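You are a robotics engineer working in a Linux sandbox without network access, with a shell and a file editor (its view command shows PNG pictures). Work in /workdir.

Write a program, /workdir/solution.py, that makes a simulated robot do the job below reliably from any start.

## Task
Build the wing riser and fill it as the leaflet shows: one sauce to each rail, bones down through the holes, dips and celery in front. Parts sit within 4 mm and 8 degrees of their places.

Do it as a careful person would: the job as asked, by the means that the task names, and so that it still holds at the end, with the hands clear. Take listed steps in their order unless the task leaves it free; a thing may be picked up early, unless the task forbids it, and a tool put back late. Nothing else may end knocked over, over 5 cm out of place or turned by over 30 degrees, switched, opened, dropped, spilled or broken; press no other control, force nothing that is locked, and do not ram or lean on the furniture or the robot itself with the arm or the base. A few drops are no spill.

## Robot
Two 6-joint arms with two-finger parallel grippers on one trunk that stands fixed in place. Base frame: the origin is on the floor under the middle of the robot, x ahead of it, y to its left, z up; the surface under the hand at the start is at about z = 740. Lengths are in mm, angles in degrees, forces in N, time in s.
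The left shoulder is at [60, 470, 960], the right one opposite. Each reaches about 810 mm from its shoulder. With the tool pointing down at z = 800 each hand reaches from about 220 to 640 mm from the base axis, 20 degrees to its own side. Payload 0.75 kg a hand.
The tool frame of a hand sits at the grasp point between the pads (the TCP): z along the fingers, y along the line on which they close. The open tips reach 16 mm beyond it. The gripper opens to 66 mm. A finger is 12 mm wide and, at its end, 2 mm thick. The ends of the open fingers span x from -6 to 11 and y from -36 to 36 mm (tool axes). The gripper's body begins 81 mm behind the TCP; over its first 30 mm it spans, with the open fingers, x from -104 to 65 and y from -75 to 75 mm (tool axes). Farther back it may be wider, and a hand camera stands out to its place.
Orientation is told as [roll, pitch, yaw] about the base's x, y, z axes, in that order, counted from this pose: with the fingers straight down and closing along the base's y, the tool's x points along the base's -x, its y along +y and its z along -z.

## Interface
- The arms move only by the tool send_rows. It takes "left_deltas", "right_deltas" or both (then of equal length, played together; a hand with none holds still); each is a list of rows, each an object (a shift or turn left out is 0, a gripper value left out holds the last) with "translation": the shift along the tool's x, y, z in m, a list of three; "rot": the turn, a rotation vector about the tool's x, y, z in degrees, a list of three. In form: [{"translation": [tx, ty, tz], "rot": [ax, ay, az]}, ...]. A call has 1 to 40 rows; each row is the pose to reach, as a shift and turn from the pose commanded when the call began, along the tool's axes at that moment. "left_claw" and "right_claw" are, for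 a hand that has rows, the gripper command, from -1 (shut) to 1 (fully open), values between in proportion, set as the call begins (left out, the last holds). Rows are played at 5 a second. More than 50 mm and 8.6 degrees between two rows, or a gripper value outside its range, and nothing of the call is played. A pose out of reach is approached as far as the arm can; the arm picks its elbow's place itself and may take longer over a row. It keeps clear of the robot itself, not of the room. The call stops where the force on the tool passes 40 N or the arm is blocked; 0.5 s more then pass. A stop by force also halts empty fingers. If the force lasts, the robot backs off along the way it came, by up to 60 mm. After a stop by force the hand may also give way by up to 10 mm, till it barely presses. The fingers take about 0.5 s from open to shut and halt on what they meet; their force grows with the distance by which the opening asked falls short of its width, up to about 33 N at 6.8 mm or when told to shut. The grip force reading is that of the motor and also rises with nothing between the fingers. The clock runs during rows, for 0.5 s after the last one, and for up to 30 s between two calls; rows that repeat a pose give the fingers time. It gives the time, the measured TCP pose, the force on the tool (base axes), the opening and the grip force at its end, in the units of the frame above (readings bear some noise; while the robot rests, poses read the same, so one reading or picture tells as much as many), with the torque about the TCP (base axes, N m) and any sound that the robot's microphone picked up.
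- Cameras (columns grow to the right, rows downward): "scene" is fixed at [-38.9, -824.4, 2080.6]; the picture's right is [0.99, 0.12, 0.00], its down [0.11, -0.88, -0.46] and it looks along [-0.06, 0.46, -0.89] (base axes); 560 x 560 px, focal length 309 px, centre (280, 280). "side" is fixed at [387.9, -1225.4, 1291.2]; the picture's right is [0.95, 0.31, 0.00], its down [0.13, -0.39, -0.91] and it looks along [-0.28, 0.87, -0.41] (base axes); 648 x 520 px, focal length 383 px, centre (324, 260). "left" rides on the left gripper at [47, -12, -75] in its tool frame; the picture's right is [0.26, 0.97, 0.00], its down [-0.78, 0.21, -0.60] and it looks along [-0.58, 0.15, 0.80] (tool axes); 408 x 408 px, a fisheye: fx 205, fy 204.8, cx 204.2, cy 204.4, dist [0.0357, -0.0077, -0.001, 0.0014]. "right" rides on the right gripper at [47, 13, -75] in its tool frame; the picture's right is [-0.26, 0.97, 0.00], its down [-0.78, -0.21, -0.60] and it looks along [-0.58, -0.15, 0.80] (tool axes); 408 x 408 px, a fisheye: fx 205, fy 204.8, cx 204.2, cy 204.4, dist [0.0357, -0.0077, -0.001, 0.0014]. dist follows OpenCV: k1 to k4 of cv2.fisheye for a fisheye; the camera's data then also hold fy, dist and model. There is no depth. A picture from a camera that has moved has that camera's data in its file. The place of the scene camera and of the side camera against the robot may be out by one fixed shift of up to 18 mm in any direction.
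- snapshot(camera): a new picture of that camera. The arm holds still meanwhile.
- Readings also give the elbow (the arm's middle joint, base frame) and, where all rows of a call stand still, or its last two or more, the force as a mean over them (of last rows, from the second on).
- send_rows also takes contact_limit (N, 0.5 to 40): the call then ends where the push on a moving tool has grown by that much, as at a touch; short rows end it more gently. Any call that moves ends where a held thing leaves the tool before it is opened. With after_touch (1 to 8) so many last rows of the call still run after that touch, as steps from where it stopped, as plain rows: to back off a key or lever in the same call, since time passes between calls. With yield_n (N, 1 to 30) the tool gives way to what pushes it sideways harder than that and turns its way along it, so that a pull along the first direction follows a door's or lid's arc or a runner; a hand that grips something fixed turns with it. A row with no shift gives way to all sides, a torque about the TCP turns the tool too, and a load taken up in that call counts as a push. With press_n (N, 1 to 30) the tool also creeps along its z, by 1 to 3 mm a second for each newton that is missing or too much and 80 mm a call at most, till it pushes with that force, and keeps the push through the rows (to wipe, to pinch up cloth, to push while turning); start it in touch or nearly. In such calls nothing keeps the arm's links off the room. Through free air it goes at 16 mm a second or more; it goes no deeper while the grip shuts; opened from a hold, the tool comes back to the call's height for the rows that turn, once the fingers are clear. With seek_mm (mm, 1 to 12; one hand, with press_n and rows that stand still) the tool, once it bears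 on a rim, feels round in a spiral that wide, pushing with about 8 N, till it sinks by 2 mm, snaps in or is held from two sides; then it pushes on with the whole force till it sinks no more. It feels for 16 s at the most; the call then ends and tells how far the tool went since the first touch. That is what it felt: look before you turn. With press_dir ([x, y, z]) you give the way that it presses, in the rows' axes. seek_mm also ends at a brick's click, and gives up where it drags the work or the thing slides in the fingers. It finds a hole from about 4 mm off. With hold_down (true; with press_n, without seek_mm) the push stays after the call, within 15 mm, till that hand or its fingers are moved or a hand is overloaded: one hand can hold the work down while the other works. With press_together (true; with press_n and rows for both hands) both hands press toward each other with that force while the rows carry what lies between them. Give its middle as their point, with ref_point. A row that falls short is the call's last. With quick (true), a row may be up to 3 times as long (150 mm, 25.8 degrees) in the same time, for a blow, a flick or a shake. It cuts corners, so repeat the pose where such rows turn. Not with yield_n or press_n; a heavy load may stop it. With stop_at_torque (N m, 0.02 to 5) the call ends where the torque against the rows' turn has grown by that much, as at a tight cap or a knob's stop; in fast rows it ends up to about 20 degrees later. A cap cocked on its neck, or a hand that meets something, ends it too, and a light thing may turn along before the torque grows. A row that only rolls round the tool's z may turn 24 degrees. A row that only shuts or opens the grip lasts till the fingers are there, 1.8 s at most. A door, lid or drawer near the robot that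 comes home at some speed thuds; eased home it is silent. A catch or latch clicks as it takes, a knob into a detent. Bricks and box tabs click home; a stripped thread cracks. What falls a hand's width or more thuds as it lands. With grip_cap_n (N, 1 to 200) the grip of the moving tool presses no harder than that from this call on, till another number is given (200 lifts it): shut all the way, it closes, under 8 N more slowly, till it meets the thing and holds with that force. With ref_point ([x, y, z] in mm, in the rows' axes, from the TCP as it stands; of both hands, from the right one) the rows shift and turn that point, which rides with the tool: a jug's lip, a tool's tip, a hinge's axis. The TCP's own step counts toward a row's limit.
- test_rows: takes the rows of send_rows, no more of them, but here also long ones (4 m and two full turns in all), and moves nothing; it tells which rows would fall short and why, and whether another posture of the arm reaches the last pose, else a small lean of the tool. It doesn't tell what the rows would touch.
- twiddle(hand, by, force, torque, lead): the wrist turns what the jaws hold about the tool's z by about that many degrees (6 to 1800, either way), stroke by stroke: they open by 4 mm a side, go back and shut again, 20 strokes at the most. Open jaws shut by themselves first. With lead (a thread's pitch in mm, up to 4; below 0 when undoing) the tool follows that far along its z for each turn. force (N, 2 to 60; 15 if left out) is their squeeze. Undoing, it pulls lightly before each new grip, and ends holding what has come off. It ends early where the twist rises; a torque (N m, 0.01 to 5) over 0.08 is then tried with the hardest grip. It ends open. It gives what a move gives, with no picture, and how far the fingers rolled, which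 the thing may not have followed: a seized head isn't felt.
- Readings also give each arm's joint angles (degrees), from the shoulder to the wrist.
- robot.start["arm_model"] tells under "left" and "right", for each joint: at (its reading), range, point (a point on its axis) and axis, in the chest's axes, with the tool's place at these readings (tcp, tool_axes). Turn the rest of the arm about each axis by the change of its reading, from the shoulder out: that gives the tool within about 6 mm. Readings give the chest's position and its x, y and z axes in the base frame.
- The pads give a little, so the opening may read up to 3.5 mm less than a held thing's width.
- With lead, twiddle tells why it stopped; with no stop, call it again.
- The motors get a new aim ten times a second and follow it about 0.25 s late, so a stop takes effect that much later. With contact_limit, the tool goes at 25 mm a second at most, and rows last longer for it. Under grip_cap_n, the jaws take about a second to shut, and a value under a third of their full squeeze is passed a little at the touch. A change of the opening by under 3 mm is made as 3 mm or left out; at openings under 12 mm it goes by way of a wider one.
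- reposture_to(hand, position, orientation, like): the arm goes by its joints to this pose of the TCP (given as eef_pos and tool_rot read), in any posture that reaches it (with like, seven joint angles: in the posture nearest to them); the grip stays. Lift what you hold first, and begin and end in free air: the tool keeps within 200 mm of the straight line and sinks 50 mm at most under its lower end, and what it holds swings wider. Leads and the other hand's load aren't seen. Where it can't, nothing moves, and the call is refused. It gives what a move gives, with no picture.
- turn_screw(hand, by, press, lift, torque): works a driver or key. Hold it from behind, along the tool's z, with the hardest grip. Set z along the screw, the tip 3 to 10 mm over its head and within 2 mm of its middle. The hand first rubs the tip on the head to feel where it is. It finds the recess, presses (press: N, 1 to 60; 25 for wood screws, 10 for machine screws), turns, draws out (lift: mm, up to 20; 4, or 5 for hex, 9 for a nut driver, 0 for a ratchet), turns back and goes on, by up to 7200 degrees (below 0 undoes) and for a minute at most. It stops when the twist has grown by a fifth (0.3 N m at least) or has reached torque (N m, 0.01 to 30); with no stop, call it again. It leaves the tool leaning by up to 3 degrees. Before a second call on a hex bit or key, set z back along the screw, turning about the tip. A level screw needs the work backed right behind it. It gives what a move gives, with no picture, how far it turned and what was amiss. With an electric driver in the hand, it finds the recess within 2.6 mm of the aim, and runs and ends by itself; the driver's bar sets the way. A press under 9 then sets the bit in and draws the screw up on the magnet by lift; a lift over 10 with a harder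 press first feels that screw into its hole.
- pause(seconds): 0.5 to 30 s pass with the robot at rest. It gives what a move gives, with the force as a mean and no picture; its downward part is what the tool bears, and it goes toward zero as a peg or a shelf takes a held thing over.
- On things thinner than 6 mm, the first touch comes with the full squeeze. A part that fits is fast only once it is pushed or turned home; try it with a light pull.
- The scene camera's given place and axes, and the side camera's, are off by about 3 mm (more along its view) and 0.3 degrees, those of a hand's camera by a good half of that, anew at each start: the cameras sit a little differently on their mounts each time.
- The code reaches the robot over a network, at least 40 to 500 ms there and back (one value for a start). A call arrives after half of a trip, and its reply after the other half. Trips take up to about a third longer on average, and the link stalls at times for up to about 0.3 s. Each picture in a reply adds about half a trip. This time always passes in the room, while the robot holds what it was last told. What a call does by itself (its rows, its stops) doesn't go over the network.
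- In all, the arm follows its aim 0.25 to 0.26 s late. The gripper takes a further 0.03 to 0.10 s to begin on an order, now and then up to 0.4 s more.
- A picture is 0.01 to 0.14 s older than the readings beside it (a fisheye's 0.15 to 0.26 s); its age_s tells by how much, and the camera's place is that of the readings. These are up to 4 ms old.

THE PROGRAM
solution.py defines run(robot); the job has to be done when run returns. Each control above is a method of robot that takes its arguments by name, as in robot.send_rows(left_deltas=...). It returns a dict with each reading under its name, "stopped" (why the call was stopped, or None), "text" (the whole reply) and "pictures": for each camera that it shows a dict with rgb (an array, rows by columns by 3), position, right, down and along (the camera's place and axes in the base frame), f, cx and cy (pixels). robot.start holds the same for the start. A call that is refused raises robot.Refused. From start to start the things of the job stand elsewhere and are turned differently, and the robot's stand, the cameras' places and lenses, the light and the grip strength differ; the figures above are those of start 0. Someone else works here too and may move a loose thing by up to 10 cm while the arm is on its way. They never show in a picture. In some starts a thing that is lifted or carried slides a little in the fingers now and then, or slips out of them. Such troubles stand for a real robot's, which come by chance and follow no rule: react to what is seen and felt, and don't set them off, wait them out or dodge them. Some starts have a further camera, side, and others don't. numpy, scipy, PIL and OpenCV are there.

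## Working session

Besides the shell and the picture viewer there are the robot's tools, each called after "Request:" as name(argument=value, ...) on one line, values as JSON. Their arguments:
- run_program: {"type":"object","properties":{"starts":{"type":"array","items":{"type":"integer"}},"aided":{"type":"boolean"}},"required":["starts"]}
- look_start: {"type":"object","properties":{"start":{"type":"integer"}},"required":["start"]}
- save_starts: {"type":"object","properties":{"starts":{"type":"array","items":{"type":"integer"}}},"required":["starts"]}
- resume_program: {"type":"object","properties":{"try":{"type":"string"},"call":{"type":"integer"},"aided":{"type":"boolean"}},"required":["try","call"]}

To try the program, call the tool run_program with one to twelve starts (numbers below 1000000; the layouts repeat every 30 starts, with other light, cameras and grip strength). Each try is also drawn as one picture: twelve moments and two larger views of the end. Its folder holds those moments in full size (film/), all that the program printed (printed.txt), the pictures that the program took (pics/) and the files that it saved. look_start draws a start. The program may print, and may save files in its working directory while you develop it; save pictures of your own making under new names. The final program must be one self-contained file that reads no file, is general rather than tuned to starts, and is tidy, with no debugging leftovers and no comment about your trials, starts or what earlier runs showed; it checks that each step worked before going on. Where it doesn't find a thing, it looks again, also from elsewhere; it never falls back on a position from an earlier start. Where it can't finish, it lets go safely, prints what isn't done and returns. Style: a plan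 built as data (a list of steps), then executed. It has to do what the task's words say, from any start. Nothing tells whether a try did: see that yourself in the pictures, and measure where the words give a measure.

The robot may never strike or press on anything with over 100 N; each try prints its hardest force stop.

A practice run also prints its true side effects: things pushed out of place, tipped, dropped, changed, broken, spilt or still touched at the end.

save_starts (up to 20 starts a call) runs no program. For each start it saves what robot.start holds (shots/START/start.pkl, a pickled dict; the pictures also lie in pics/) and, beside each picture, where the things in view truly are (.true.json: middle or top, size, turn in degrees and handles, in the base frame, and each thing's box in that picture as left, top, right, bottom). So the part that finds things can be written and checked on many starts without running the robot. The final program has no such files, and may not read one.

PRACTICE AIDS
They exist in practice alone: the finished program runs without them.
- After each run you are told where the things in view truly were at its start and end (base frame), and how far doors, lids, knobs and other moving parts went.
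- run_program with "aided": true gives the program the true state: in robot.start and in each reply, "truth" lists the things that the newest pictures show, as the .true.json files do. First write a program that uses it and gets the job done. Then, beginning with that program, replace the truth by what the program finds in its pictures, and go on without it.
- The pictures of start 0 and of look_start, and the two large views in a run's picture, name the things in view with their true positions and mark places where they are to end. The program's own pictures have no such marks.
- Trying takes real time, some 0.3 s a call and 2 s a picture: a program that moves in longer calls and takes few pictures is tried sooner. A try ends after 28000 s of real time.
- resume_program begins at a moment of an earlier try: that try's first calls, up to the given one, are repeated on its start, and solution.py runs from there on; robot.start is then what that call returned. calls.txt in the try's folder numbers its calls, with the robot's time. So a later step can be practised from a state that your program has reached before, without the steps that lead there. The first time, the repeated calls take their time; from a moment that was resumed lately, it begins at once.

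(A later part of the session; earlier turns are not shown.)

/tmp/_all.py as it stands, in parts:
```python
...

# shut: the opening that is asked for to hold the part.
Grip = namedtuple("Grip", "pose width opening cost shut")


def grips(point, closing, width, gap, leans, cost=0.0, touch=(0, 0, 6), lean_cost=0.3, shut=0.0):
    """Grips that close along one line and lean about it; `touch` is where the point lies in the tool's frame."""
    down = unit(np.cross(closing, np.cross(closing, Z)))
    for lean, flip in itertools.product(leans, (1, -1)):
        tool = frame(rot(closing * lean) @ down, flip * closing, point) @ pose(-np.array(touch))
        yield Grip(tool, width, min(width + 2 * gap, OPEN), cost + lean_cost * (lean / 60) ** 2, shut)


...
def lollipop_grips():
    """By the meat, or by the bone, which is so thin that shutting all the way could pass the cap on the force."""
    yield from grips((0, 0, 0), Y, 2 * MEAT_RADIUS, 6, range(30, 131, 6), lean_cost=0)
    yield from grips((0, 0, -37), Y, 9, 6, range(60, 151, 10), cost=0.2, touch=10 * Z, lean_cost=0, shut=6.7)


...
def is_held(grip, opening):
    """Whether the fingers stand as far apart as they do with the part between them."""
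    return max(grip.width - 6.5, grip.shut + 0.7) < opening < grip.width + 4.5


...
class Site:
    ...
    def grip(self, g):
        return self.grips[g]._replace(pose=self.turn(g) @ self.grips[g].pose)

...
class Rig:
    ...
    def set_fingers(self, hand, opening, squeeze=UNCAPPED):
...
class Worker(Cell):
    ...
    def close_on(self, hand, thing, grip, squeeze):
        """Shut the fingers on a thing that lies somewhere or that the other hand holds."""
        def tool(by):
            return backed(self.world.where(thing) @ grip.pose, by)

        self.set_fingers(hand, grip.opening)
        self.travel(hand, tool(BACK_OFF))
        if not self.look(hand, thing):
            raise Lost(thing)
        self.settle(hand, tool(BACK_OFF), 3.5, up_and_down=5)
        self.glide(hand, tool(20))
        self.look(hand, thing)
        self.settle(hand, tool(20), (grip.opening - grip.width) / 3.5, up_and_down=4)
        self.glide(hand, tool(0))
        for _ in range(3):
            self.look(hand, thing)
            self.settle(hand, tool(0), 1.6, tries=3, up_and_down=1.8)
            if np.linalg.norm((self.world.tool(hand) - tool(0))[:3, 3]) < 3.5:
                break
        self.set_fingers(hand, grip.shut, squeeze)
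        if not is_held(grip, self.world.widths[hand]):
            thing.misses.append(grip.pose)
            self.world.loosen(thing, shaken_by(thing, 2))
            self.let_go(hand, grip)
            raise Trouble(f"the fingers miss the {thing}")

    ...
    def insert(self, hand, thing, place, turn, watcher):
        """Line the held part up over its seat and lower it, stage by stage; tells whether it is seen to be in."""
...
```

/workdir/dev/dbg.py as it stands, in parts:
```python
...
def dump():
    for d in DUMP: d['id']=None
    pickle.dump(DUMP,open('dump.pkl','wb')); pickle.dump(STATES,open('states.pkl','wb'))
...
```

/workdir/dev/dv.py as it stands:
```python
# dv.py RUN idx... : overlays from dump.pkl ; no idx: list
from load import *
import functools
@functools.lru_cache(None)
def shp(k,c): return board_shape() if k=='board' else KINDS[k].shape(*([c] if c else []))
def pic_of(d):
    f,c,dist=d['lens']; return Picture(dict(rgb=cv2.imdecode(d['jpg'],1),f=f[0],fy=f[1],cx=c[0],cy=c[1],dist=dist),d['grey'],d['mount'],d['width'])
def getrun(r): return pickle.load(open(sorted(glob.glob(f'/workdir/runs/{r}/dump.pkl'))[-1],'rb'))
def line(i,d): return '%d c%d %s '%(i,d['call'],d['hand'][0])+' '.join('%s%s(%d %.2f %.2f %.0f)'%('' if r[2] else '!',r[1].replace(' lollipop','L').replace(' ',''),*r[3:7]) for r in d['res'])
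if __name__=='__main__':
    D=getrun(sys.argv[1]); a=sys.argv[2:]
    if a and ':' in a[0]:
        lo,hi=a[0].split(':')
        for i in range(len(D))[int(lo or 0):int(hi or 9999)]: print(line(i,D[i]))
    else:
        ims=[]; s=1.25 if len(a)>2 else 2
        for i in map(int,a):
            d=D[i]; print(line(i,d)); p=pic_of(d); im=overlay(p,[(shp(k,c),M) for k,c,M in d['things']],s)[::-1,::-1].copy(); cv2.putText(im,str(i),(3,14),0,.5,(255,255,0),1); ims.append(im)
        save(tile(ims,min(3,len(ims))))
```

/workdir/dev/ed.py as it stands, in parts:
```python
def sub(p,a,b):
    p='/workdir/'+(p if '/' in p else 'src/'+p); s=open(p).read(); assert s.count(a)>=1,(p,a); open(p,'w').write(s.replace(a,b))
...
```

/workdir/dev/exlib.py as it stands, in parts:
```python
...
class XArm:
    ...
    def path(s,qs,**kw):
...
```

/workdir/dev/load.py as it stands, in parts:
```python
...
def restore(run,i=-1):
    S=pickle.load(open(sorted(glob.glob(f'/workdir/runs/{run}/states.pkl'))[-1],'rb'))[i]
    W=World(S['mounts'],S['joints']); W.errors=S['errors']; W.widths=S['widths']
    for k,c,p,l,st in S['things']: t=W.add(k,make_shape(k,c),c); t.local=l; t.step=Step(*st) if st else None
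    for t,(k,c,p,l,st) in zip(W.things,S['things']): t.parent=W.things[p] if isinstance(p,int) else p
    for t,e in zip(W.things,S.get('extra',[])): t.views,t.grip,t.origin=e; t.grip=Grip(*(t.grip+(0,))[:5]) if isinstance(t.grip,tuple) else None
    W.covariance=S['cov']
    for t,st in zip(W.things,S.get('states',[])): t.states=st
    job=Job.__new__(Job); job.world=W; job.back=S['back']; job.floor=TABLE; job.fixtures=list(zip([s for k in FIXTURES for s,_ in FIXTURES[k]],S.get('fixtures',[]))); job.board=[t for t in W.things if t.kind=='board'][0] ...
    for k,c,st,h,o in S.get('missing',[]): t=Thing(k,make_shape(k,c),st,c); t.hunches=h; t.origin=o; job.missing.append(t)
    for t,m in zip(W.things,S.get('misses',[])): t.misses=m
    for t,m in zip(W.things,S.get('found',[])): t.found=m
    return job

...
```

```bash
cd /workdir && cp -r src /tmp/src_022 && cat dev/ed.py && cat > /tmp/e1.py <<'E'
import sys; sys.path.insert(0,'/workdir/dev')
from ed import *
sub('e_kinds','''# shut: the opening that is asked for to hold the part.
Grip = namedtuple("Grip", "pose width opening cost shut")''','''Grip = namedtuple("Grip", "pose width opening cost")''')
sub('e_kinds',', lean_cost=0.3, shut=0.0):',', lean_cost=0.3):')
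sub('e_kinds','(lean / 60) ** 2, shut)','(lean / 60) ** 2)')
sub('e_kinds','''    """By the meat, or by the bone, which is so thin that shutting all the way could pass the cap on the force."""
''','''    """By the meat: the bone is so thin that the first touch could pass the cap on the force."""
''')
sub('e_kinds','''    yield from grips((0, 0, -37), Y, 9, 6, range(60, 151, 10), cost=0.2, touch=10 * Z, lean_cost=0, shut=6.7)
''','')
sub('e_kinds','max(grip.width - 6.5, grip.shut + 0.7)','max(grip.width - 6.5, 0.7)')
sub('i_worker','self.set_fingers(hand, grip.shut, squeeze)','self.set_fingers(hand, 0, squeeze)')
E
python3 /tmp/e1.py; sed -i 's/Grip(\*(t.grip+(0,))\[:5\])/Grip(*t.grip[:4])/' dev/load.py; grep -n "shut" src/* | head; cat runs/022_start107/log.txt | sed -n 4,200p | cut -c1-150
```

```text
def sub(p,a,b):
    p='/workdir/'+(p if '/' in p else 'src/'+p); s=open(p).read(); assert s.count(a)>=1,(p,a); open(p,'w').write(s.replace(a,b))
def cut(p,a,z,b):
    "replace from a up to (not including) z; z None = end"
    p='/workdir/'+(p if '/' in p else 'src/'+p); s=open(p).read(); i=s.index(a); j=len(s) if z is None else s.index(z,i+1); open(p,'w').write(s[:i]+b+s[j:])
src/e_kinds.py:3:# shut: the opening that is asked for to hold the part.
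src/e_kinds.py:4:Grip = namedtuple("Grip", "pose width opening cost shut")
src/e_kinds.py:7:def grips(point, closing, width, gap, leans, cost=0.0, touch=(0, 0, 6), lean_cost=0.3, shut=0.0):
src/e_kinds.py:12:        yield Grip(tool, width, min(width + 2 * gap, OPEN), cost + lean_cost * (lean / 60) ** 2, shut)
src/e_kinds.py:42:    """By the meat, or by the bone, which is so thin that shutting all the way could pass the cap on the force."""
src/e_kinds.py:44:    yield from grips((0, 0, -37), Y, 9, 6, range(60, 151, 10), cost=0.2, touch=10 * Z, lean_cost=0, shut=6.7)
src/e_kinds.py:82:    return max(grip.width - 6.5, grip.shut + 0.7) < opening < grip.width + 4.5
src/i_worker.py:62:        self.set_fingers(hand, grip.shut, squeeze)
#2 c82 p18 t106 cpu24 STEP 0 pan None
  c82 p18 t106 pick l cost 1.2 lean 30 at [-62.5   7.7  21.4] w3.0
    c92 p21 t117 took w2.4 f33.0 local [ 0.  -0.   0.   1.2  0.   0.3]
  #3 c94 p22 t118 put l cost 0.2 tilt 0
    c104 p26 t135 over w off [ 0.7  1.3 11.5] rot [-0.1  0.6  0.2] w2.4 F[-3.  2. -0.]
    c107 p28 t138 over w off [-1.1  1.7  6.5] rot [-0.1  0.7  0.3] w2.4 F[-5.  4. -0.]
    c110 p30 t141 over w off [0.  1.7 9. ] rot [0.1 0.4 0.2] w2.4 F[-5.  4.  1.]
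    c113 p32 t144 over w off [ 1.2 -1.8 13.5] rot [-0.2 -0.4  0.1] w2.4 F[-1.  1. -1.]
    c116 p34 t147 over w off [-1.2 -0.5  8.9] rot [-0.2  0.3 -0.4] w2.4 F[-4.  3. -0.]
    c119 p36 t150 over w off [-0.3  1.2  8.5] rot [ 0.  -0.1  0.1] w2.4 F[-4.  3.  0.]
    c122 p38 t152 DOWN w off [ 1.2 -1.   1.7] rot [-0.  -0.2  0.3] w2.4 F[-5.  4.  2.]
    c128 p40 t161 free off [ 0.9 -1.1  0.6] rot [-0.   0.8  0.4] w19.5 F[ 6. -3. -2.]
#4 c128 p40 t161 cpu29 STEP 1 side None
  c128 p40 t161 pick l cost 2.9 lean 24 at [38.4  0.  87.1] w9.0
    c132 p41 t168 caught up side
    c139 p43 t174 took w8.1 f33.1 local [-0.  -0.3 -0.   0.1  0.  -0.4]
  #5 c141 p44 t176 over cost 2.7 at [-15.7   0.   63.5]
    c154 p48 t194 took w8.1 f33.0 local [-0.   0.   0.   1.5  0.  -0.6]
    c154 p48 t194 let go at w8.1
  #6 c160 p50 t202 put r cost 0.3 tilt 0
    c171 p54 t218 over w off [-0.1 -2.  18.4] rot [ 0.2  0.8 -0.1] w8.1 F[-4. -5.  2.]
    c174 p56 t221 over w off [ 1.9 -1.3 15.9] rot [-0.2 -0.4 -0.2] w8.1 F[-3. -4.  3.]
    c177 p58 t224 caught up board
    c177 p58 t224 over w off [ 0.1 -4.4 12. ] rot [ 1.5  0.2 -0.4] w8.1 F[-3. -4.  1.]
    c180 p60 t227 over w off [-1.1  1.4 14.9] rot [ 0.4  0.7 -0.2] w8.1 F[-4. -5.  1.]
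    c183 p62 t230 over w off [ 1.3  0.4 19.4] rot [-0.5 -0.8  0.1] w8.1 F[-3. -3.  2.]
    c186 p64 t233 over w off [-4.2  1.3 14.3] rot [ 1.6  3.  -0.1] w8.1 F[-4. -4.  2.]
    c189 p66 t236 over w off [-1.8  1.4 15.1] rot [ 0.2  0.4 -0.1] w8.1 F[-4. -4.  2.]
    c192 p68 t239 over w off [ 4.7 -3.9 15.6] rot [-2.7 -2.7  0.2] w8.1 F[-3. -5.  1.]
  #7 c192 p68 t239 TROUBLE the side can't be lined up
    c199 p70 t249 hold seen 1 of 2
#8 c201 p70 t253 cpu37 STEP 1 side None
  #9 c201 p70 t253 put r cost 0.7 tilt 0
    c210 p74 t261 over w off [ 0.9 -0.5 19.9] rot [-0.4 -0.4  0.1] w8.1 F[-4. -3.  2.]
    c213 p76 t264 over w off [-2.1  1.6 15.4] rot [ 1.5  1.7 -0.3] w8.1 F[-4. -4.  2.]
    c216 p78 t267 over w off [ 2.4 -0.7 17.5] rot [-1.5 -1.8  0. ] w8.1 F[-3. -4.  3.]
    c219 p80 t270 over w off [-0.5  1.2 15.1] rot [ 0.7  0.6 -0.3] w8.1 F[-4. -5.  2.]
    c222 p82 t273 over w off [ 1.1 -1.  17.9] rot [-0.9 -1.2  0.2] w8.1 F[-3. -4.  2.]
    c225 p84 t276 over w off [-0.7 -0.3 15.5] rot [ 0.   0.2 -0. ] w8.1 F[-4. -5.  2.]
    c228 p86 t278 DOWN w off [ 1.2  2.9 13.1] rot [ 0.8 -0.2 -0.2] w8.1 F[-5. -5.  5.]
    c231 p88 t280 caught up board
    c234 p90 t283 over w off [-0.4 -0.1 19.2] rot [ 0.4  0.6 -0.1] w8.1 F[-4. -5.  2.]
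    c237 p92 t285 DOWN w off [ 2.4  1.4 14. ] rot [ 0.8 -0.  -0.6] w8.1 F[-4. -4.  4.]
    c240 p94 t287 caught up board
    c243 p96 t289 over w off [ 0.2  0.7 20.6] rot [-0.2 -0.1 -0.4] w8.1 F[-3. -5.  2.]
    c246 p98 t292 over w off [ 1.3 -0.1 17.8] rot [-0.5 -0.5  0.3] w8.1 F[-3. -3.  1.]
    c249 p100 t295 over w off [-2.8  1.1 13.2] rot [ 1.5  2.  -0.4] w8.1 F[-4. -5.  2.]
    c252 p102 t298 over w off [-1.1  1.  14.3] rot [ 0.7  1.  -0.2] w8.1 F[-4. -4.  1.]
    c255 p104 t301 over w off [ 3.4 -2.  17.5] rot [-1.5 -2.2  0.2] w8.1 F[-4. -5.  2.]
    c258 p106 t304 over w off [ 0.9 -1.  17.6] rot [-0.6 -0.5  0.2] w8.1 F[-4. -5.  1.]
    c261 p108 t307 over w off [-2.   1.  15.2] rot [ 1.   1.  -0.3] w8.1 F[-3. -6.  1.]
    c264 p110 t310 over w off [-1.4  1.2 15.1] rot [ 0.7  0.4 -0. ] w8.1 F[-3. -2.  2.]
    c267 p112 t312 DOWN w off [ 1.4  1.8 13.7] rot [-0.1 -1.1  0.4] w8.1 F[-4. -4.  5.]
    c273 p116 t317 over w off [-1.9  0.9 17.9] rot [0.5 0.8 0.1] w8.1 F[-4. -4.  2.]
    c276 p118 t320 over w off [-4.7  1.5 18.8] rot [ 1.1  3.  -0.6] w8.1 F[-4. -4.  2.]
    c279 p120 t323 over w off [-0.7  1.2 15.2] rot [0.5 0.4 0.1] w8.1 F[-5. -4.  3.]
    c282 p122 t326 over w off [ 5.5 -2.8 14.2] rot [-1.6 -3.   0.2] w8.1 F[-3. -5.  3.]
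    c285 p124 t329 over w off [-1.2  1.  15.6] rot [ 0.8  0.7 -0. ] w8.1 F[-4. -4.  2.]
    c288 p126 t332 over w off [ 2.6 -1.9 16.6] rot [-1.6 -1.7  0.6] w8.1 F[-4. -4.  1.]
    c291 p128 t335 over w off [-0.7  0.7 15.9] rot [ 0.5  0.7 -0.1] w8.1 F[-4. -4.  2.]
    c294 p130 t338 over w off [-0.1  0.8 16.3] rot [ 0.6  0.5 -0.2] w8.1 F[-5. -4.  2.]
    c297 p132 t340 DOWN w off [ 2.4  0.6 13.3] rot [ 0.1 -0.4  0. ] w8.1 F[-4. -5.  5.]
  #10 c298 p132 t342 TROUBLE the side doesn't go into its place
#11 c307 p134 t355 cpu51 STEP 1 side None
  #12 c307 p134 t355 put r cost 1.1 tilt 0
    c316 p138 t363 over w off [-2.6  1.5 18. ] rot [ 0.7  1.1 -0.1] w8.1 F[-3. -4.  1.]
    c319 p140 t366 over w off [ 2.1 -0.9 18.4] rot [-0.6 -1.1  0.3] w8.1 F[-3. -3.  1.]
    c322 p142 t369 over w off [-2.4  0.8 14.3] rot [ 1.   1.1 -0.1] w8.1 F[-2. -4.  2.]
    c325 p144 t372 over w off [ 0.6 -1.  16.5] rot [-1.1 -0.9  0.2] w8.1 F[-4. -5.  2.]
    c328 p146 t375 over w off [ 1.  -0.4 17. ] rot [-0.2 -0.1 -0.1] w8.1 F[-3. -5.  2.]
    c331 p148 t378 over w off [-1.8  0.9 14.8] rot [0.8 0.7 0. ] w8.1 F[-4. -4.  2.]
    c334 p150 t381 over w off [ 2.1 -0.1 18.7] rot [-0.4 -1.   0.1] w8.1 F[-3. -3.  2.]
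    c337 p152 t384 over w off [ 0.2 -1.  15.8] rot [-0.1 -0.1 -0.3] w8.1 F[-4. -5.  1.]
    c340 p154 t386 DOWN w off [ 1.9  0.4 12.5] rot [-0.1 -0.1 -0.1] w8.1 F[-5. -5.  6.]
    c346 p158 t391 over w off [ 0.3 -0.3 18.1] rot [-0.1  0.1 -0.2] w8.1 F[-3. -4.  2.]
    c349 p160 t393 DOWN w off [ 2.3  0.9 12.4] rot [ 0.1 -0.2  0.1] w8.1 F[-4. -4.  5.]
    c355 p164 t397 over w off [-0.5 -0.3 18.7] rot [ 0.   0.2 -0.4] w8.1 F[-4. -4.  2.]
    c358 p166 t400 over w off [-0.2  1.3 17.7] rot [ 0.8  0.7 -0.1] w8.1 F[-2. -3.  1.]
    c361 p168 t404 over w off [-1.1  0.5 13.9] rot [ 1.5  1.7 -0.5] w8.1 F[-3. -5.  2.]
    c364 p170 t406 over w off [ 2.3 -1.2 17.7] rot [-1.7 -2.6  0.6] w8.1 F[-3. -4.  2.]
    c367 p172 t409 over w off [-3.3  1.6 18.3] rot [ 1.2  2.5 -0.6] w8.1 F[-3. -4.  0.]
    c370 p174 t412 hold seen 1 of 2
    c370 p174 t412 over w off [ 1.5 -0.9 13.7] rot [-0.1 -1.2  0.1] w8.1 F[-4. -6.  1.]
    c373 p176 t415 over w off [ 1.6 -2.5 16.5] rot [-1.2 -0.6  0.2] w8.1 F[-3. -5.  2.]
    c376 p178 t418 over w off [ 0.1  1.3 15.9] rot [-0.1 -0.1 -0.2] w8.1 F[-4. -4.  3.]
    c379 p180 t420 DOWN w off [ 1.5  1.6 14.1] rot [ 0.2 -1.1 -0. ] w8.1 F[-2. -4.  4.]
    c385 p184 t425 over w off [-0.2 -1.  19. ] rot [ 0.3  0.1 -0. ] w8.1 F[-4. -4.  2.]
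    c388 p186 t428 over w off [-0.9  1.  15.3] rot [ 0.3  0.4 -0.1] w8.1 F[-2. -5.  3.]
    c391 p188 t431 over w off [-1.   0.9 14.5] rot [ 0.5  0.8 -0.2] w8.1 F[-4. -6.  2.]
    c394 p190 t434 over w off [-1.1  1.7 19.3] rot [ 1.   0.5 -0. ] w8.1 F[-4. -4.  1.]
    c397 p192 t436 hold seen 1 of 2
    c397 p192 t436 over w off [ 2.8 -3.7 13.7] rot [-1.5 -1.4  0.2] w8.1 F[-3. -5.  2.]
    c400 p194 t439 over w off [-2.7  1.5 16.1] rot [ 1.4  2.1 -0.1] w8.1 F[-3. -4.  2.]
    c403 p196 t442 hold seen 1 of 2
    c403 p196 t442 over w off [ 2.3 -1.2 16.2] rot [-0.8 -1.7 -0.2] w8.1 F[-4. -5.  1.]
    c406 p198 t445 over w off [-2.9  1.4 15.4] rot [ 0.8  1.9 -0.1] w8.1 F[-4. -3.  2.]
    c409 p200 t447 hold seen 1 of 2
    c409 p200 t447 DOWN w off [ 1.9  2.6 13.5] rot [-0.  -0.   0.1] w8.1 F[-4. -6.  5.]
  #13 c410 p200 t449 TROUBLE the side doesn't go into its place
#14 c419 p202 t462 cpu65 STEP 1 side None
  #15 c419 p202 t462 TROUBLE no hand can bring the side to its place
#16 c425 p204 t471 cpu66 STEP 1 side None
  #17 c425 p204 t471 TROUBLE no hand can bring the side to its place
#18 c431 p206 t479 cpu67 STEP 1 side None
  #19 c431 p206 t479 TROUBLE no hand can bring the side to its place
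#20 c437 p208 t488 cpu68 STEP 1 side None
  #21 c437 p208 t488 TROUBLE no hand can bring the side to its place
#22 c443 p210 t496 cpu69 STEP 1 side None
  #23 c443 p210 t496 over cost 2.5 at [38.4  0.  87.1]
    c458 p214 t519 took w8.1 f32.8 local [ 0.   0.   0.   0.7 -0.   0.9]
    c458 p214 t519 let go at w8.1
  #24 c464 p216 t527 put l cost 0.1 tilt 0
    c471 p218 t538 over off [-0.9 -0.9 18.6] rot [0.2 0.4 0.1] w8.1 F[ 1. -0.  1.]
    c473 p219 t541 over off [-0.8  0.2 15.5] rot [ 0.1 -0.   0.1] w8.1 F[-1. -0.  1.]
    c475 p220 t544 over off [-0.2 -0.9 15.5] rot [-0.  -0.1  0.1] w8.1 F[ 0. -0.  1.]
    c477 p221 t546 over off [ 0.9 -0.4 15.9] rot [ 0.2  0.  -0.1] w8.1 F[0. 0. 0.]
    c479 p222 t549 over off [-1.1  0.4 17. ] rot [-0.1  0.1 -0.1] w8.1 F[-1.  1.  1.]
    c481 p223 t552 over off [-0.5 -0.1 16.4] rot [ 0.1 -0.1 -0.1] w8.1 F[ 0. -0.  1.]
    c483 p224 t554 DOWN off [0.4 0.2 5.9] rot [ 0.2 -0.1 -0. ] w8.1 F[ 1. -1.  1.]
    c485 p225 t555 DOWN off [0.4 0.2 0.1] rot [ 0.2  0.1 -0. ] w8.1 F[ 2. -0.  4.]
    c488 p226 t558 free off [0.4 0.4 0.3] rot [ 0.1  0.  -0.2] w24.9 F[-7.  0. -0.]Traceback (most recent call last):
  File "/tmp/e1.py", line 3, in <module>
    sub('e_kinds','''# shut: the opening that is asked for to hold the part.
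    ~~~^^^^^^^^^^^^^^^^^^^^^^^^^^^^^^^^^^^^^^^^^^^^^^^^^^^^^^^^^^^^^^^^^^^^^
    Grip = namedtuple("Grip", "pose width opening cost shut")''','''Grip = namedtuple("Grip", "pose width opening cost")''')
    ^^^^^^^^^^^^^^^^^^^^^^^^^^^^^^^^^^^^^^^^^^^^^^^^^^^^^^^^^^^^^^^^^^^^^^^^^^^^^^^^^^^^^^^^^^^^^^^^^^^^^^^^^^^^^^^^^^^^^^^^
  File "/workdir/dev/ed.py", line 2, in sub
    p='/workdir/'+(p if '/' in p else 'src/'+p); s=open(p).read(); assert s.count(a)>=1,(p,a); open(p,'w').write(s.replace(a,b))
                                                   ~~~~^^^
FileNotFoundError: [Errno 2] No such file or directory: '/workdir/src/e_kinds'
```

```bash
cd /workdir && sed -i "s#'src/'+p)#'src/'+p+'.py'*(not p.endswith('.py')))#g" dev/ed.py && python3 /tmp/e1.py && sed -i 's/Grip(\*(t.grip+(0,))\[:5\])/Grip(*t.grip[:4])/' dev/load.py; grep -n "shut" src/* | head -3; cat > /tmp/j.py <<'E'
import sys; sys.path.insert(0,'/workdir/dev')
from load import *
D=pickle.load(open(f'/workdir/runs/{sys.argv[1]}/dump.pkl','rb')); h=sys.argv[2]
last=None
for i in range(int(sys.argv[3]),int(sys.argv[4])):
    d=D[i]
    if d['hand']==h: print(i,d['call'],d['joints'][h], '' if last is None else d['joints'][h]-last); last=d['joints'][h]
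S=pickle.load(open(f'/workdir/runs/{sys.argv[1]}/states.pkl','rb'))
for k in map(int,sys.argv[5:]): print(k,S[k]['bias'][h])
E
python3 /tmp/j.py 022_start107 right 52 112 6 7 10 13; sed -n 168,176p runs/022_start107/calls.txt | cut -c1-300; cat src/h_cell.py
```

```text
52 170 [ 50.52  58.07  67.39 -94.31  45.33 122.56] 
54 173 [ 50.71  59.03  66.68 -95.28  46.18 123.22] [ 0.2   0.96 -0.71 -0.97  0.85  0.66]
56 176 [ 50.93  58.83  66.86 -94.98  45.94 123.08] [ 0.21 -0.21  0.18  0.29 -0.24 -0.14]
58 179 [ 51.36  59.4   65.09 -93.73  46.31 120.23] [ 0.43  0.57 -1.77  1.25  0.37 -2.85]
60 182 [ 51.25  59.07  65.63 -95.22  46.47 121.03] [-0.11 -0.33  0.54 -1.49  0.16  0.8 ]
62 185 [ 51.24  59.12  65.92 -94.59  46.14 121.15] [-0.    0.05  0.3   0.63 -0.33  0.11]
64 188 [ 51.64  60.33  65.64 -98.41  48.49 122.82] [ 0.4   1.2  -0.28 -3.81  2.35  1.67]
66 191 [ 51.39  60.41  65.73 -98.85  48.55 122.82] [-0.25  0.09  0.09 -0.45  0.07 -0.  ]
68 198 [ 51.47  57.33  67.35 -97.16  48.29 120.39] [ 0.08 -3.08  1.62  1.69 -0.26 -2.43]
70 206 [ 51.15  57.17  66.94 -94.55  46.17 121.16] [-0.32 -0.16 -0.41  2.62 -2.13  0.77]
72 209 [ 51.03  58.24  66.36 -94.54  45.83 121.66] [-0.12  1.07 -0.58  0.   -0.33  0.51]
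74 212 [ 51.01  58.53  66.29 -94.48  45.58 122.38] [-0.02  0.29 -0.07  0.07 -0.26  0.72]
76 215 [ 51.25  59.16  65.94 -95.99  46.85 122.16] [ 0.25  0.63 -0.35 -1.52  1.28 -0.23]
78 218 [ 51.02  58.73  66.05 -94.36  45.67 122.28] [-0.23 -0.43  0.12  1.63 -1.19  0.13]
80 221 [ 51.04  58.48  66.83 -95.81  45.96 122.93] [ 0.02 -0.26  0.77 -1.45  0.29  0.65]
82 224 [ 50.93  58.3   66.72 -94.41  45.29 122.39] [-0.11 -0.18 -0.11  1.4  -0.66 -0.54]
84 227 [ 50.88  59.32  65.82 -95.3   45.36 123.58] [-0.05  1.02 -0.9  -0.89  0.06  1.19]
86 230 [ 50.85  57.89  67.12 -94.49  45.03 121.8 ] [-0.03 -1.43  1.3   0.81 -0.33 -1.78]
88 233 [ 51.08  58.42  65.94 -93.96  45.78 120.84] [ 0.23  0.53 -1.19  0.53  0.75 -0.96]
90 236 [ 51.02  60.19  64.75 -96.1   46.67 122.76] [-0.06  1.77 -1.18 -2.14  0.89  1.92]
92 239 [ 51.07  57.86  66.58 -93.75  45.59 120.02] [ 0.05 -2.33  1.83  2.35 -1.08 -2.74]
94 242 [ 51.18  59.    65.37 -94.85  46.42 121.23] [ 0.1   1.14 -1.21 -1.1   0.84  1.21]
96 245 [ 50.93  59.06  66.04 -96.34  45.9  122.51] [-0.25  0.06  0.67 -1.49 -0.52  1.28]
98 248 [ 51.02  59.22  65.91 -95.43  45.81 122.59] [ 0.1   0.16 -0.13  0.92 -0.09  0.08]
100 251 [ 51.08  59.84  65.66 -97.64  46.83 122.84] [ 0.05  0.62 -0.25 -2.22  1.02  0.25]
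102 254 [ 51.16  59.93  65.91 -98.8   47.71 123.36] [ 0.08  0.09  0.25 -1.16  0.88  0.52]
104 257 [ 50.98  58.99  66.32 -96.46  46.04 122.86] [-0.19 -0.94  0.41  2.34 -1.67 -0.5 ]
106 260 [ 51.09  59.08  66.07 -95.59  46.05 122.82] [ 0.11  0.09 -0.24  0.87  0.01 -0.04]
108 263 [ 51.13  59.38  66.33 -97.67  46.6  123.66] [ 0.05  0.31  0.26 -2.07  0.55  0.84]
110 266 [ 51.19  60.2   65.69 -98.96  46.95 124.26] [ 0.05  0.82 -0.65 -1.3   0.35  0.6 ]
6 [[ 0.14 -0.28  0.17  0.05 -0.22 -0.08]
 [-0.    0.05  0.19  0.1  -0.02 -0.06]]
7 [[ 0.14 -0.28  0.07  0.23 -0.22 -0.08]
 [-0.05  0.12  0.19  0.1   0.21 -0.14]]
10 [[ 0.09 -0.28 -0.    0.05 -0.28 -0.08]
 [-0.06  0.11  0.19  0.15  0.21 -0.05]]
13 [[ 0.12 -0.28  0.05  0.3  -0.17 -0.08]
 [-0.13  0.04  0.19  0.15  0.18 -0.18]]
168 215.9 s snapshot
169 218.4 s send_rows
170 218.5 s snapshot
171 218.6 s snapshot
172 221.3 s send_rows
173 221.4 s snapshot
174 221.6 s snapshot
175 224.3 s send_rows
176 224.4 s snapshot
# ---------------------------------------------------------------- moving and looking

SHOVED = (1, 1, 4, 6, 6, 1)


class Cell(Rig):
    """Moves the hands clear of everything, and looks at things."""

    def __init__(self, robot):
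        super().__init__(robot)
        self.back, self.floor, self.fixtures = 660.0, TABLE, []

    def scene(self, hand, without=()):
        return Scene(self.world.bodies(hand, [self.world.held(hand), *without]) + self.fixtures, self.back, self.floor)

    def scene_about(self, thing):
        """All but the hands and this part; while it lies as it was found, the trays keep their place against it."""
        drift = np.zeros(3) if thing.found is None else (self.world.where(thing) - thing.found)[:3, 3]
        trays = [(shape, shifted(at, drift * (np.linalg.norm(drift) < 9))) for shape, at in self.fixtures]
        return Scene([(other.shape, self.world.where(other)) for other in self.world.things if other is not thing] + trays, self.back)

    def readings_for(self, hand, tool):
        q = self.world.readings_for(hand, tool)
        if np.isnan(q).any():
            raise Trouble(f"the {hand} hand can't reach {np.round(tool[:3, 3])}")
        return q

    def try_travel(self, hand, goal, tries=12):
        """Go to a tool pose or to joint readings, if there is a clear route that the robot can take."""
        goal = self.readings_for(hand, goal) if goal.ndim == 2 else goal
        for route in itertools.islice(clear_routes(self.world, hand, goal, self.scene(hand)), tries):
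            if self.can_follow(hand, route):
                self.follow(hand, route, pace=28 if self.world.held(hand) else 42)
                return True
        return False

    def travel(self, hand, goal):
        """Go there; an empty hand that is in the way makes room."""
        other = OTHER[hand]
        if not (self.try_travel(hand, goal)
                or not self.world.held(other) and self.try_travel(other, REST) and self.try_travel(hand, goal)):
            raise Trouble(f"no clear way for the {hand} hand")

    def rest(self, hand):
        if np.abs(self.world.joints[hand] - REST).max() > 6:
            self.travel(hand, REST)

    def come_clear(self, hand):
        """Leave whatever the hand is near: upward with its load, or else backward with wider fingers."""
        world, tool, load = self.world, self.world.tool(hand), self.world.held(hand)
        points = apply(world.where(load), load.shape.cloud) if load else apply(tool, hand_points(world.widths[hand]))
        if self.scene(hand).clearance(points, 15) < 15:
            if not load:
                self.set_fingers(hand, min(world.widths[hand] + 10, OPEN))
            self.withdraw(hand, shifted(tool, Z * (KINDS[load.kind].entry + 10)) if load else backed(tool))

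    def withdraw(self, hand, tool):
        """Go straight to a pose away from the work; where that is out of reach, raise the arm by its shoulder."""
        world = self.world
        if np.isfinite(world.readings_for(hand, tool)).all():
            self.glide(hand, tool, free=False)
        else:
            distance = np.linalg.norm((tool - world.tool(hand))[:3, 3])
            self.follow(hand, [world.joints[hand] - [0, distance / 10, 0, 0, 0, 0]], pace=12, free=False)

    def glide(self, hand, *tools, pace=16.0, free=True):
        """Go in straight lines through these tool poses."""
        line = [self.world.tool(hand)]
        for tool in tools:
            start, count = line[-1], int(np.linalg.norm(tool[:3, 3] - line[-1][:3, 3]) / 16) + 1
            line += [blend(start, tool, (k + 1) / count) for k in range(count)]
        self.follow(hand, [self.readings_for(hand, tool) for tool in line[1:]], pace, free)

    def settle(self, hand, tool, within, tries=4, up_and_down=2.0):
        """Correct the hand till it is near enough to the pose."""
        for _ in range(tries):
            now = self.world.tool(hand)
            off = now[:3, 3] - tool[:3, 3]
            if np.hypot(*off[:2]) < within and abs(off[2]) < up_and_down and np.abs(twist_of(inverse(tool) @ now)[:3]).max() < 0.4 + within / 2:
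                return
            self.glide(hand, tool, pace=24)

    def look(self, hand, *wanted, picture=None):
        """Match what is near the camera to a picture; gives those of the wanted things that fit."""
        world, picture = self.world, picture or self.picture(hand)
        back = inverse(world.camera(hand))
        ranges = {thing: apply(back @ world.where(thing), thing.shape.middle) for thing in world.things}
        near = [thing for thing, at in ranges.items() if thing not in wanted and at[2] > 0
                and np.linalg.norm(at) < 200 + 1.5 * thing.shape.radius]
        near.sort(key=lambda thing: np.linalg.norm(ranges[thing]) / thing.shape.radius)
        seen = []
        for thing in near[:1] + list(wanted) + near[1:6]:
            fit, good = world.observe(hand, picture, thing)
            if good or (thing in wanted or fit.misfit > MISFIT) and self.catch_up(hand, picture, thing):
                seen.append(thing)
        return [thing for thing in wanted if thing in seen]

    def catch_up(self, hand, picture, thing):
        """Follow a thing that has been shoved a little, by itself or with the board; tells whether that fits the picture."""
        world = self.world
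        if thing.parent in SIDE or thing.step and thing.kind == "pan":
            return False
        if thing.step:
            world.loosen(thing, shaken_by(thing, 0.6))
            if world.observe(hand, picture, thing)[1]:
                return True
        fit = world.compare(hand, picture, thing, level_spread(world.where(thing), SHOVED))[0]
        if fit.seen < 25 or fit.edges < 0.7 or fit.inside < 0.7 or fit.misfit > MISFIT:
            return False
        moved = thing.parent if thing.step and thing.kind in ("side", "rail") and fit.seen > 45 else thing
        world.loosen(moved, level_spread(world.where(moved), SHOVED))
        return world.observe(hand, picture, thing)[1]

    def viewpoints(self, hand, points, distance, liking):
        """Tool poses from which the hand's camera sees the points, the best first; `liking` rates lines of sight."""
        world, target, to_tool = self.world, np.mean(points, 0), inverse(self.world.mount(hand))
        aim = inverse(frame(apply(to_tool, [12, 0, 120]), Y)) @ to_tool
        ways = np.array([-(heading(azimuth) * np.sin(slope * RAD) + Z * np.cos(slope * RAD))
                         for azimuth in range(0, 360, 20) for slope in (12, 28, 42, 55, 66)])
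        eyes = np.array([frame(way, np.cross(Z, way), target - far * distance * way) for way in ways for far in (1, 1.3)])
        bodies = world.bodies(hand)
        shaded = np.array([hidden(points, eye[:3, 3], bodies).mean() for eye in eyes])
        poses = eyes[:, None] @ np.array([pose(turn=Z * roll) @ aim for roll in range(0, 360, 30)])
        costs = strain(world, hand, poses) + np.nan_to_num(np.abs(solve(hand, poses) - world.joints[hand]).max(-1)) / 150
        costs += (4 * shaded - liking(eyes[:, :3, 2]) + np.arange(len(eyes)) % 2 * 0.7)[:, None]
        scene, outline = self.scene(hand), hand_points(world.widths[hand])
        for eye, roll in zip(*np.unravel_index(np.argsort(costs.ravel())[:400], costs.shape)):
            if np.isfinite(costs[eye, roll]) and scene.clearance(apply(poses[eye, roll], outline), 40) >= 40:
                costs[eye] = np.inf
                yield poses[eye, roll]

    def go_and_see(self, hand, points, distance, liking):
        """Bring the hand's camera to where it sees the points; tells whether there is such a place."""
        if self.world.widths[hand] < OPEN - 8:
            self.set_fingers(hand, OPEN)
        tools = itertools.islice(self.viewpoints(hand, np.atleast_2d(points), distance, liking), 12)
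        return any(self.try_travel(hand, tool, tries=2) for tool in tools)
```

```bash
cd /workdir && cat src/d_world.py; sed -n '/^def forward/,/^def solve/p' src/a_geometry.py
```

```text
# ---------------------------------------------------------------- the filter

# An arm's errors: joint offsets, sag under its weight, the camera's mount, the stand, and play in the joints.
OFFSET, SAG, MOUNT, STAND, PLAY = slice(0, 6), slice(6, 10), slice(10, 16), slice(16, 22), slice(22, 28)
ARM_SPREAD = np.r_[1.0, 1.0, 1.0, 3.5, 3.5, 3.5, [1.2] * 4, [0.2] * 3, 1.3, 1.3, 2.5, 0.4, 0.4, 0.1, [2.5] * 3,
                   0.07, 0.09, 0.11, 0.25, 0.2, 0.2]
PICTURE_FLOOR = np.diag([0.08] * 6) ** 2
MISFIT = 27


def spread_of(*sigmas):
    return np.diag(np.square(sigmas, dtype=float))


def level_spread(where, sigmas):
    """A spread given about and along the room's axes, in the frame of a thing at this pose."""
    change = adjoint(pose(turn=where[:3, :3].T))
    return change @ spread_of(*sigmas) @ change.T


def shaken_by(thing, distance):
    """The spread of a thing whose every end may have moved by about this much."""
    return spread_of(*[distance / thing.shape.radius / RAD] * 3, *[distance] * 3)


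class Thing:
    """A part, with its pose in the frame of its parent: the room (None), a hand, or another part."""

    def __init__(self, kind, shape, states, colour=None):
        self.kind, self.shape, self.states, self.colour = kind, shape, states, colour
        self.parent, self.local = None, np.eye(4)
        self.step, self.views, self.grip, self.found, self.origin = None, 0, None, None, None
        self.misses, self.hunches = [], []

    def __str__(self):
        return f"{self.colour} {self.kind}" if self.colour else self.kind


class World:
    """An extended Kalman filter over the errors of both arms and the poses of the parts."""

    def __init__(self, mounts, joints):
        self.mounts, self.joints = mounts, dict(joints)
        self.errors = {hand: np.zeros(len(ARM_SPREAD)) for hand in SIDE}
        self.states = {hand: np.arange(len(ARM_SPREAD)) + k * len(ARM_SPREAD) for k, hand in enumerate(SIDE)}
        self.covariance = spread_of(*ARM_SPREAD, *ARM_SPREAD)
        self.things, self.widths = [], dict.fromkeys(SIDE, OPEN)

    # ------------------------------------------------------------ arms

    @staticmethod
    def bending(hand, q):
        """How far each unit of sag turns each joint."""
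        tool, axes, points = forward(hand, q)
        masses = [(apply(tool, -110 * Z), 1.0, 4), (points[3], 0.5, 2), (points[2], 1.0, 1)]
        table = np.zeros((6, 4))
        for joint, scale in zip(range(1, 5), (1000, 400, 90, 90)):
            moment = sum(mass * (at - points[joint]) for at, mass, last in masses if joint <= last)
            table[joint, joint - 1] = (moment[1] * -axes[joint, 0] + moment[0] * axes[joint, 1]) / scale
        return table

    def stand(self, hand):
        root = pose(shoulder(hand))
        return root @ small_pose(self.errors[hand][STAND]) @ inverse(root)

    def joint_error(self, hand, q):
        e = self.errors[hand]
        return e[OFFSET] + e[PLAY] + self.bending(hand, q) @ e[SAG]

    def tool(self, hand, q=None):
        """Where the tool truly is at these joint readings."""
        q = self.joints[hand] if q is None else q
        return self.stand(hand) @ forward(hand, q + self.joint_error(hand, q))[0]

    def readings_for(self, hand, tool):
        """The joint readings at which the tool truly is at this pose; NaN out of reach."""
        true = solve(hand, inverse(self.stand(hand)) @ tool)
        if np.isnan(true).any():
            return true
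        return true - self.joint_error(hand, true - self.joint_error(hand, true))

    def mount(self, hand):
        return self.mounts[hand] @ small_pose(self.errors[hand][MOUNT])

    def camera(self, hand):
        return self.tool(hand) @ self.mount(hand)

    def moved(self, hand, q, shaken=False):
        """Take new joint readings; the play is drawn anew as far as the joints have turned."""
        kept = np.exp(-np.abs(q - self.joints[hand]).sum() / 25 - 2 * shaken) * 0.97
        play = self.states[hand][PLAY]
        self.errors[hand][PLAY] *= kept
        self.covariance[play] *= kept
        self.covariance[:, play] *= kept
        self.covariance[play, play] += (1 - kept ** 2) * ARM_SPREAD[PLAY] ** 2
        self.joints[hand] = q

    # ------------------------------------------------------------ poses and their slopes

    def where(self, node):
        if node is None:
            return np.eye(4)
        return self.tool(node) if node in SIDE else self.where(node.parent) @ node.local

    def slope(self, node):
        """How the node's pose, as a twist in the base frame, changes with the filter's states."""
        if node is None:
            return np.zeros((6, len(self.covariance)))
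        if node not in SIDE:
            slope = self.slope(node.parent)
            slope[:, node.states] = adjoint(self.where(node))
            return slope
        q, states, slope = self.joints[node], self.states[node], self.slope(None)
        _, axes, points = forward(node, q + self.joint_error(node, q))
        joints = np.vstack([axes.T, np.cross(points, axes).T * RAD])
        slope[:, states[OFFSET]] = slope[:, states[PLAY]] = joints
        slope[:, states[SAG]] = joints @ self.bending(node, q)
        slope[:, states[STAND]] = adjoint(pose(shoulder(node)))
        return slope

    def camera_slope(self, hand):
        slope = self.slope(hand)
        slope[:, self.states[hand][MOUNT]] = adjoint(self.camera(hand))
        return slope

    def doubt(self, node, against, at):
        """The covariance of the node's pose against another's, as a twist in the frame `at`."""
        slope = adjoint(inverse(at)) @ (self.slope(node) - self.slope(against))
        return slope @ self.covariance @ slope.T

    # ------------------------------------------------------------ things

    def create(self, kind, shape, colour=None):
        """A thing that has its states in the filter, but is not among the things found yet."""
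        count = len(self.covariance)
        self.covariance = np.pad(self.covariance, (0, 6))
        return Thing(kind, shape, np.arange(count, count + 6), colour)

    def put(self, thing, parent, local, spread):
        """Forget what was known of the thing, and start from this pose."""
        thing.parent, thing.local = parent, local
        self.covariance[thing.states] = self.covariance[:, thing.states] = 0
        self.loosen(thing, spread)

    def loosen(self, thing, spread):
        self.covariance[np.ix_(thing.states, thing.states)] += spread

    def attach(self, thing, parent):
        """Let the thing ride on another parent from where it is."""
        where = self.where(thing)
        change = np.eye(len(self.covariance))
        change[thing.states] = adjoint(inverse(where)) @ (self.slope(thing) - self.slope(parent))
        self.covariance = change @ self.covariance @ change.T
        thing.parent, thing.local = parent, inverse(self.where(parent)) @ where

    def forearm(self, hand, q=None):
        _, axes, points = forward(hand, self.joints[hand] if q is None else q)
        return frame(SIDE[hand] * axes[3], axes[1], points[3])

    def bodies(self, hand, without=()):
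        """The shapes and poses of all that is about a hand, with the other arm."""
        other = OTHER[hand]
        return ([(thing.shape, self.where(thing)) for thing in self.things if thing not in without]
                + [(hand_shape(round(self.widths[other])), self.tool(other)), (FOREARM_SHAPE, self.forearm(other))])

    def held(self, hand):
        return next((thing for thing in self.things if thing.parent == hand), None)

    def grasps(self, hand):
        return is_held(self.held(hand).grip, self.widths[hand])

    # ------------------------------------------------------------ measurements

    def correct(self, slope, information, pull, shrink=True):
        """Take in a measurement of slope @ states, given in information form."""
        shared = self.covariance @ slope.T
        gain = shared @ np.linalg.inv(np.eye(len(pull)) + information @ slope @ shared)
        step = gain @ pull
        for hand in SIDE:
            self.errors[hand] += step[self.states[hand]]
        for thing in self.things:
            thing.local = thing.local @ small_pose(step[thing.states])
        if shrink:
            self.covariance -= gain @ information @ shared.T
            self.covariance = (self.covariance + self.covariance.T) / 2

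    def compare(self, hand, picture, thing, extra=0.0):
        """Match the thing to the picture without taking the result in."""
        camera, where = self.camera(hand), self.where(thing)
        slope = adjoint(inverse(where)) @ (self.slope(thing) - self.camera_slope(hand))
        spread = slope @ self.covariance @ slope.T + PICTURE_FLOOR + extra
        others = [(shape, inverse(camera) @ at) for shape, at in self.bodies(hand, [thing])]
        return match(picture, thing.shape, inverse(camera) @ where, others, spread), slope, spread

    def observe(self, hand, picture, thing, edges=0.45, inside=0.55):
        """Match the thing to the picture and take the result in, if it fits; gives the match and whether it did."""
        for again in (True, True, False):
            found, slope, spread = self.compare(hand, picture, thing)
            if found.seen < 12 or found.edges < edges or found.inside < inside or found.misfit > MISFIT:
                return found, False
            pull = (found.information + np.linalg.inv(spread)) @ found.twist
            damping = np.linalg.inv(np.eye(6) + found.information @ PICTURE_FLOOR)
            far = again and (np.abs(found.twist[:3]).max() > 3 or np.abs(found.twist[3:]).max() > 12)
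            self.correct(slope, damping @ found.information, damping @ pull, shrink=not far)
            if not far:
                return found, True


def forward(hand, q):
    """The tool's pose, and each joint's axis and a point on it."""
    s = SIDE[hand]
    waist = rot(Z * s * q[0])
    forearm = waist @ rot(Y * (q[1] + q[2]))
    rolled = forearm @ rot(Z * s * q[3])
    tool = rolled @ rot(Y * q[4]) @ rot(Z * s * q[5])
    root = shoulder(hand)
    elbow = root + waist @ rot(Y * (q[1] + UPPER_ARM_BEND))[:, 2] * UPPER_ARM
    wrist = elbow + forearm[:, 2] * FOREARM
    axes = np.array([s * Z, waist[:, 1], waist[:, 1], s * forearm[:, 2], rolled[:, 1], s * tool[:, 2]])
    points = np.array([root, root, elbow, wrist, wrist, wrist])
    return pose(wrist + tool[:, 2] * HAND, tool), axes, points


def solve(hand, tools):
```

```bash
cd /workdir && python3 dev/dv.py 022_start107 58:68 | cut -c1-200; python3 dev/dv.py 022_start107 60 61 62 63 66 67
```

```text
58 c179 r !pan(17 0.35 1.00 5) board(35 0.69 0.80 4) side(75 0.73 0.70 6) yellowL(14 1.00 1.00 1) !redL(0 0.00 0.00 0) brownL(52 0.94 0.94 2) yellowL(38 0.97 1.00 1) !brownL(0 0.00 0.00 0)
59 c180 l pan(109 0.77 1.00 1) !board(107 0.07 0.00 3) side(36 0.58 0.95 4) !rail(0 0.00 0.00 0) !rail(0 0.00 0.00 0) !rail(0 0.00 0.00 0)
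60 c182 r pan(22 0.55 1.00 3) board(34 0.85 0.82 15) side(65 0.72 0.72 4) !yellowL(9 1.00 1.00 1) !redL(0 0.00 0.00 0) brownL(53 0.91 0.95 3) yellowL(34 1.00 1.00 0) !brownL(0 0.00 0.00 0)
61 c183 l pan(104 0.77 1.00 3) !board(108 0.09 0.03 2) side(54 0.70 0.96 3) !rail(0 0.00 0.00 0) !rail(0 0.00 0.00 0) !rail(0 0.00 0.00 0)
62 c185 r !pan(19 0.42 1.00 1) board(36 0.67 0.78 1) side(66 0.68 0.75 1) yellowL(15 0.93 0.96 1) !redL(0 0.00 0.00 0) brownL(53 0.91 0.95 0) yellowL(42 0.90 1.00 0) !brownL(0 0.00 0.00 0)
63 c186 l pan(104 0.76 1.00 1) !board(107 0.07 0.03 5) side(35 0.69 0.92 11) !rail(0 0.00 0.00 0) !rail(0 0.00 0.00 0) !rail(0 0.00 0.00 0)
64 c188 r pan(14 0.50 1.00 1) board(33 0.88 0.77 4) side(67 0.58 0.68 7) !yellowL(9 1.00 1.00 0) !redL(0 0.00 0.00 0) brownL(54 0.94 0.97 2) yellowL(37 1.00 1.00 0) !brownL(0 0.00 0.00 0)
65 c189 l pan(107 0.72 1.00 1) !board(103 0.12 0.01 5) side(35 0.66 0.93 8) !rail(0 0.00 0.00 0) !rail(0 0.00 0.00 0) !rail(0 0.00 0.00 0)
66 c191 r !pan(16 0.25 1.00 4) board(33 0.82 0.75 5) side(71 0.63 0.60 0) !yellowL(10 0.80 0.96 1) !redL(0 0.00 0.00 0) brownL(56 0.89 0.95 4) yellowL(33 0.97 1.00 1) !brownL(0 0.00 0.00 0)
67 c192 l pan(107 0.73 1.00 1) !board(108 0.14 0.01 6) side(60 0.65 0.95 11) !rail(0 0.00 0.00 0) !rail(0 0.00 0.00 0) !rail(0 0.00 0.00 0)
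60 c182 r pan(22 0.55 1.00 3) board(34 0.85 0.82 15) side(65 0.72 0.72 4) !yellowL(9 1.00 1.00 1) !redL(0 0.00 0.00 0) brownL(53 0.91 0.95 3) yellowL(34 1.00 1.00 0) !brownL(0 0.00 0.00 0)
61 c183 l pan(104 0.77 1.00 3) !board(108 0.09 0.03 2) side(54 0.70 0.96 3) !rail(0 0.00 0.00 0) !rail(0 0.00 0.00 0) !rail(0 0.00 0.00 0)
62 c185 r !pan(19 0.42 1.00 1) board(36 0.67 0.78 1) side(66 0.68 0.75 1) yellowL(15 0.93 0.96 1) !redL(0 0.00 0.00 0) brownL(53 0.91 0.95 0) yellowL(42 0.90 1.00 0) !brownL(0 0.00 0.00 0)
63 c186 l pan(104 0.76 1.00 1) !board(107 0.07 0.03 5) side(35 0.69 0.92 11) !rail(0 0.00 0.00 0) !rail(0 0.00 0.00 0) !rail(0 0.00 0.00 0)
66 c191 r !pan(16 0.25 1.00 4) board(33 0.82 0.75 5) side(71 0.63 0.60 0) !yellowL(10 0.80 0.96 1) !redL(0 0.00 0.00 0) brownL(56 0.89 0.95 4) yellowL(33 0.97 1.00 1) !brownL(0 0.00 0.00 0)
67 c192 l pan(107 0.73 1.00 1) !board(108 0.14 0.01 6) side(60 0.65 0.95 11) !rail(0 0.00 0.00 0) !rail(0 0.00 0.00 0) !rail(0 0.00 0.00 0)
```

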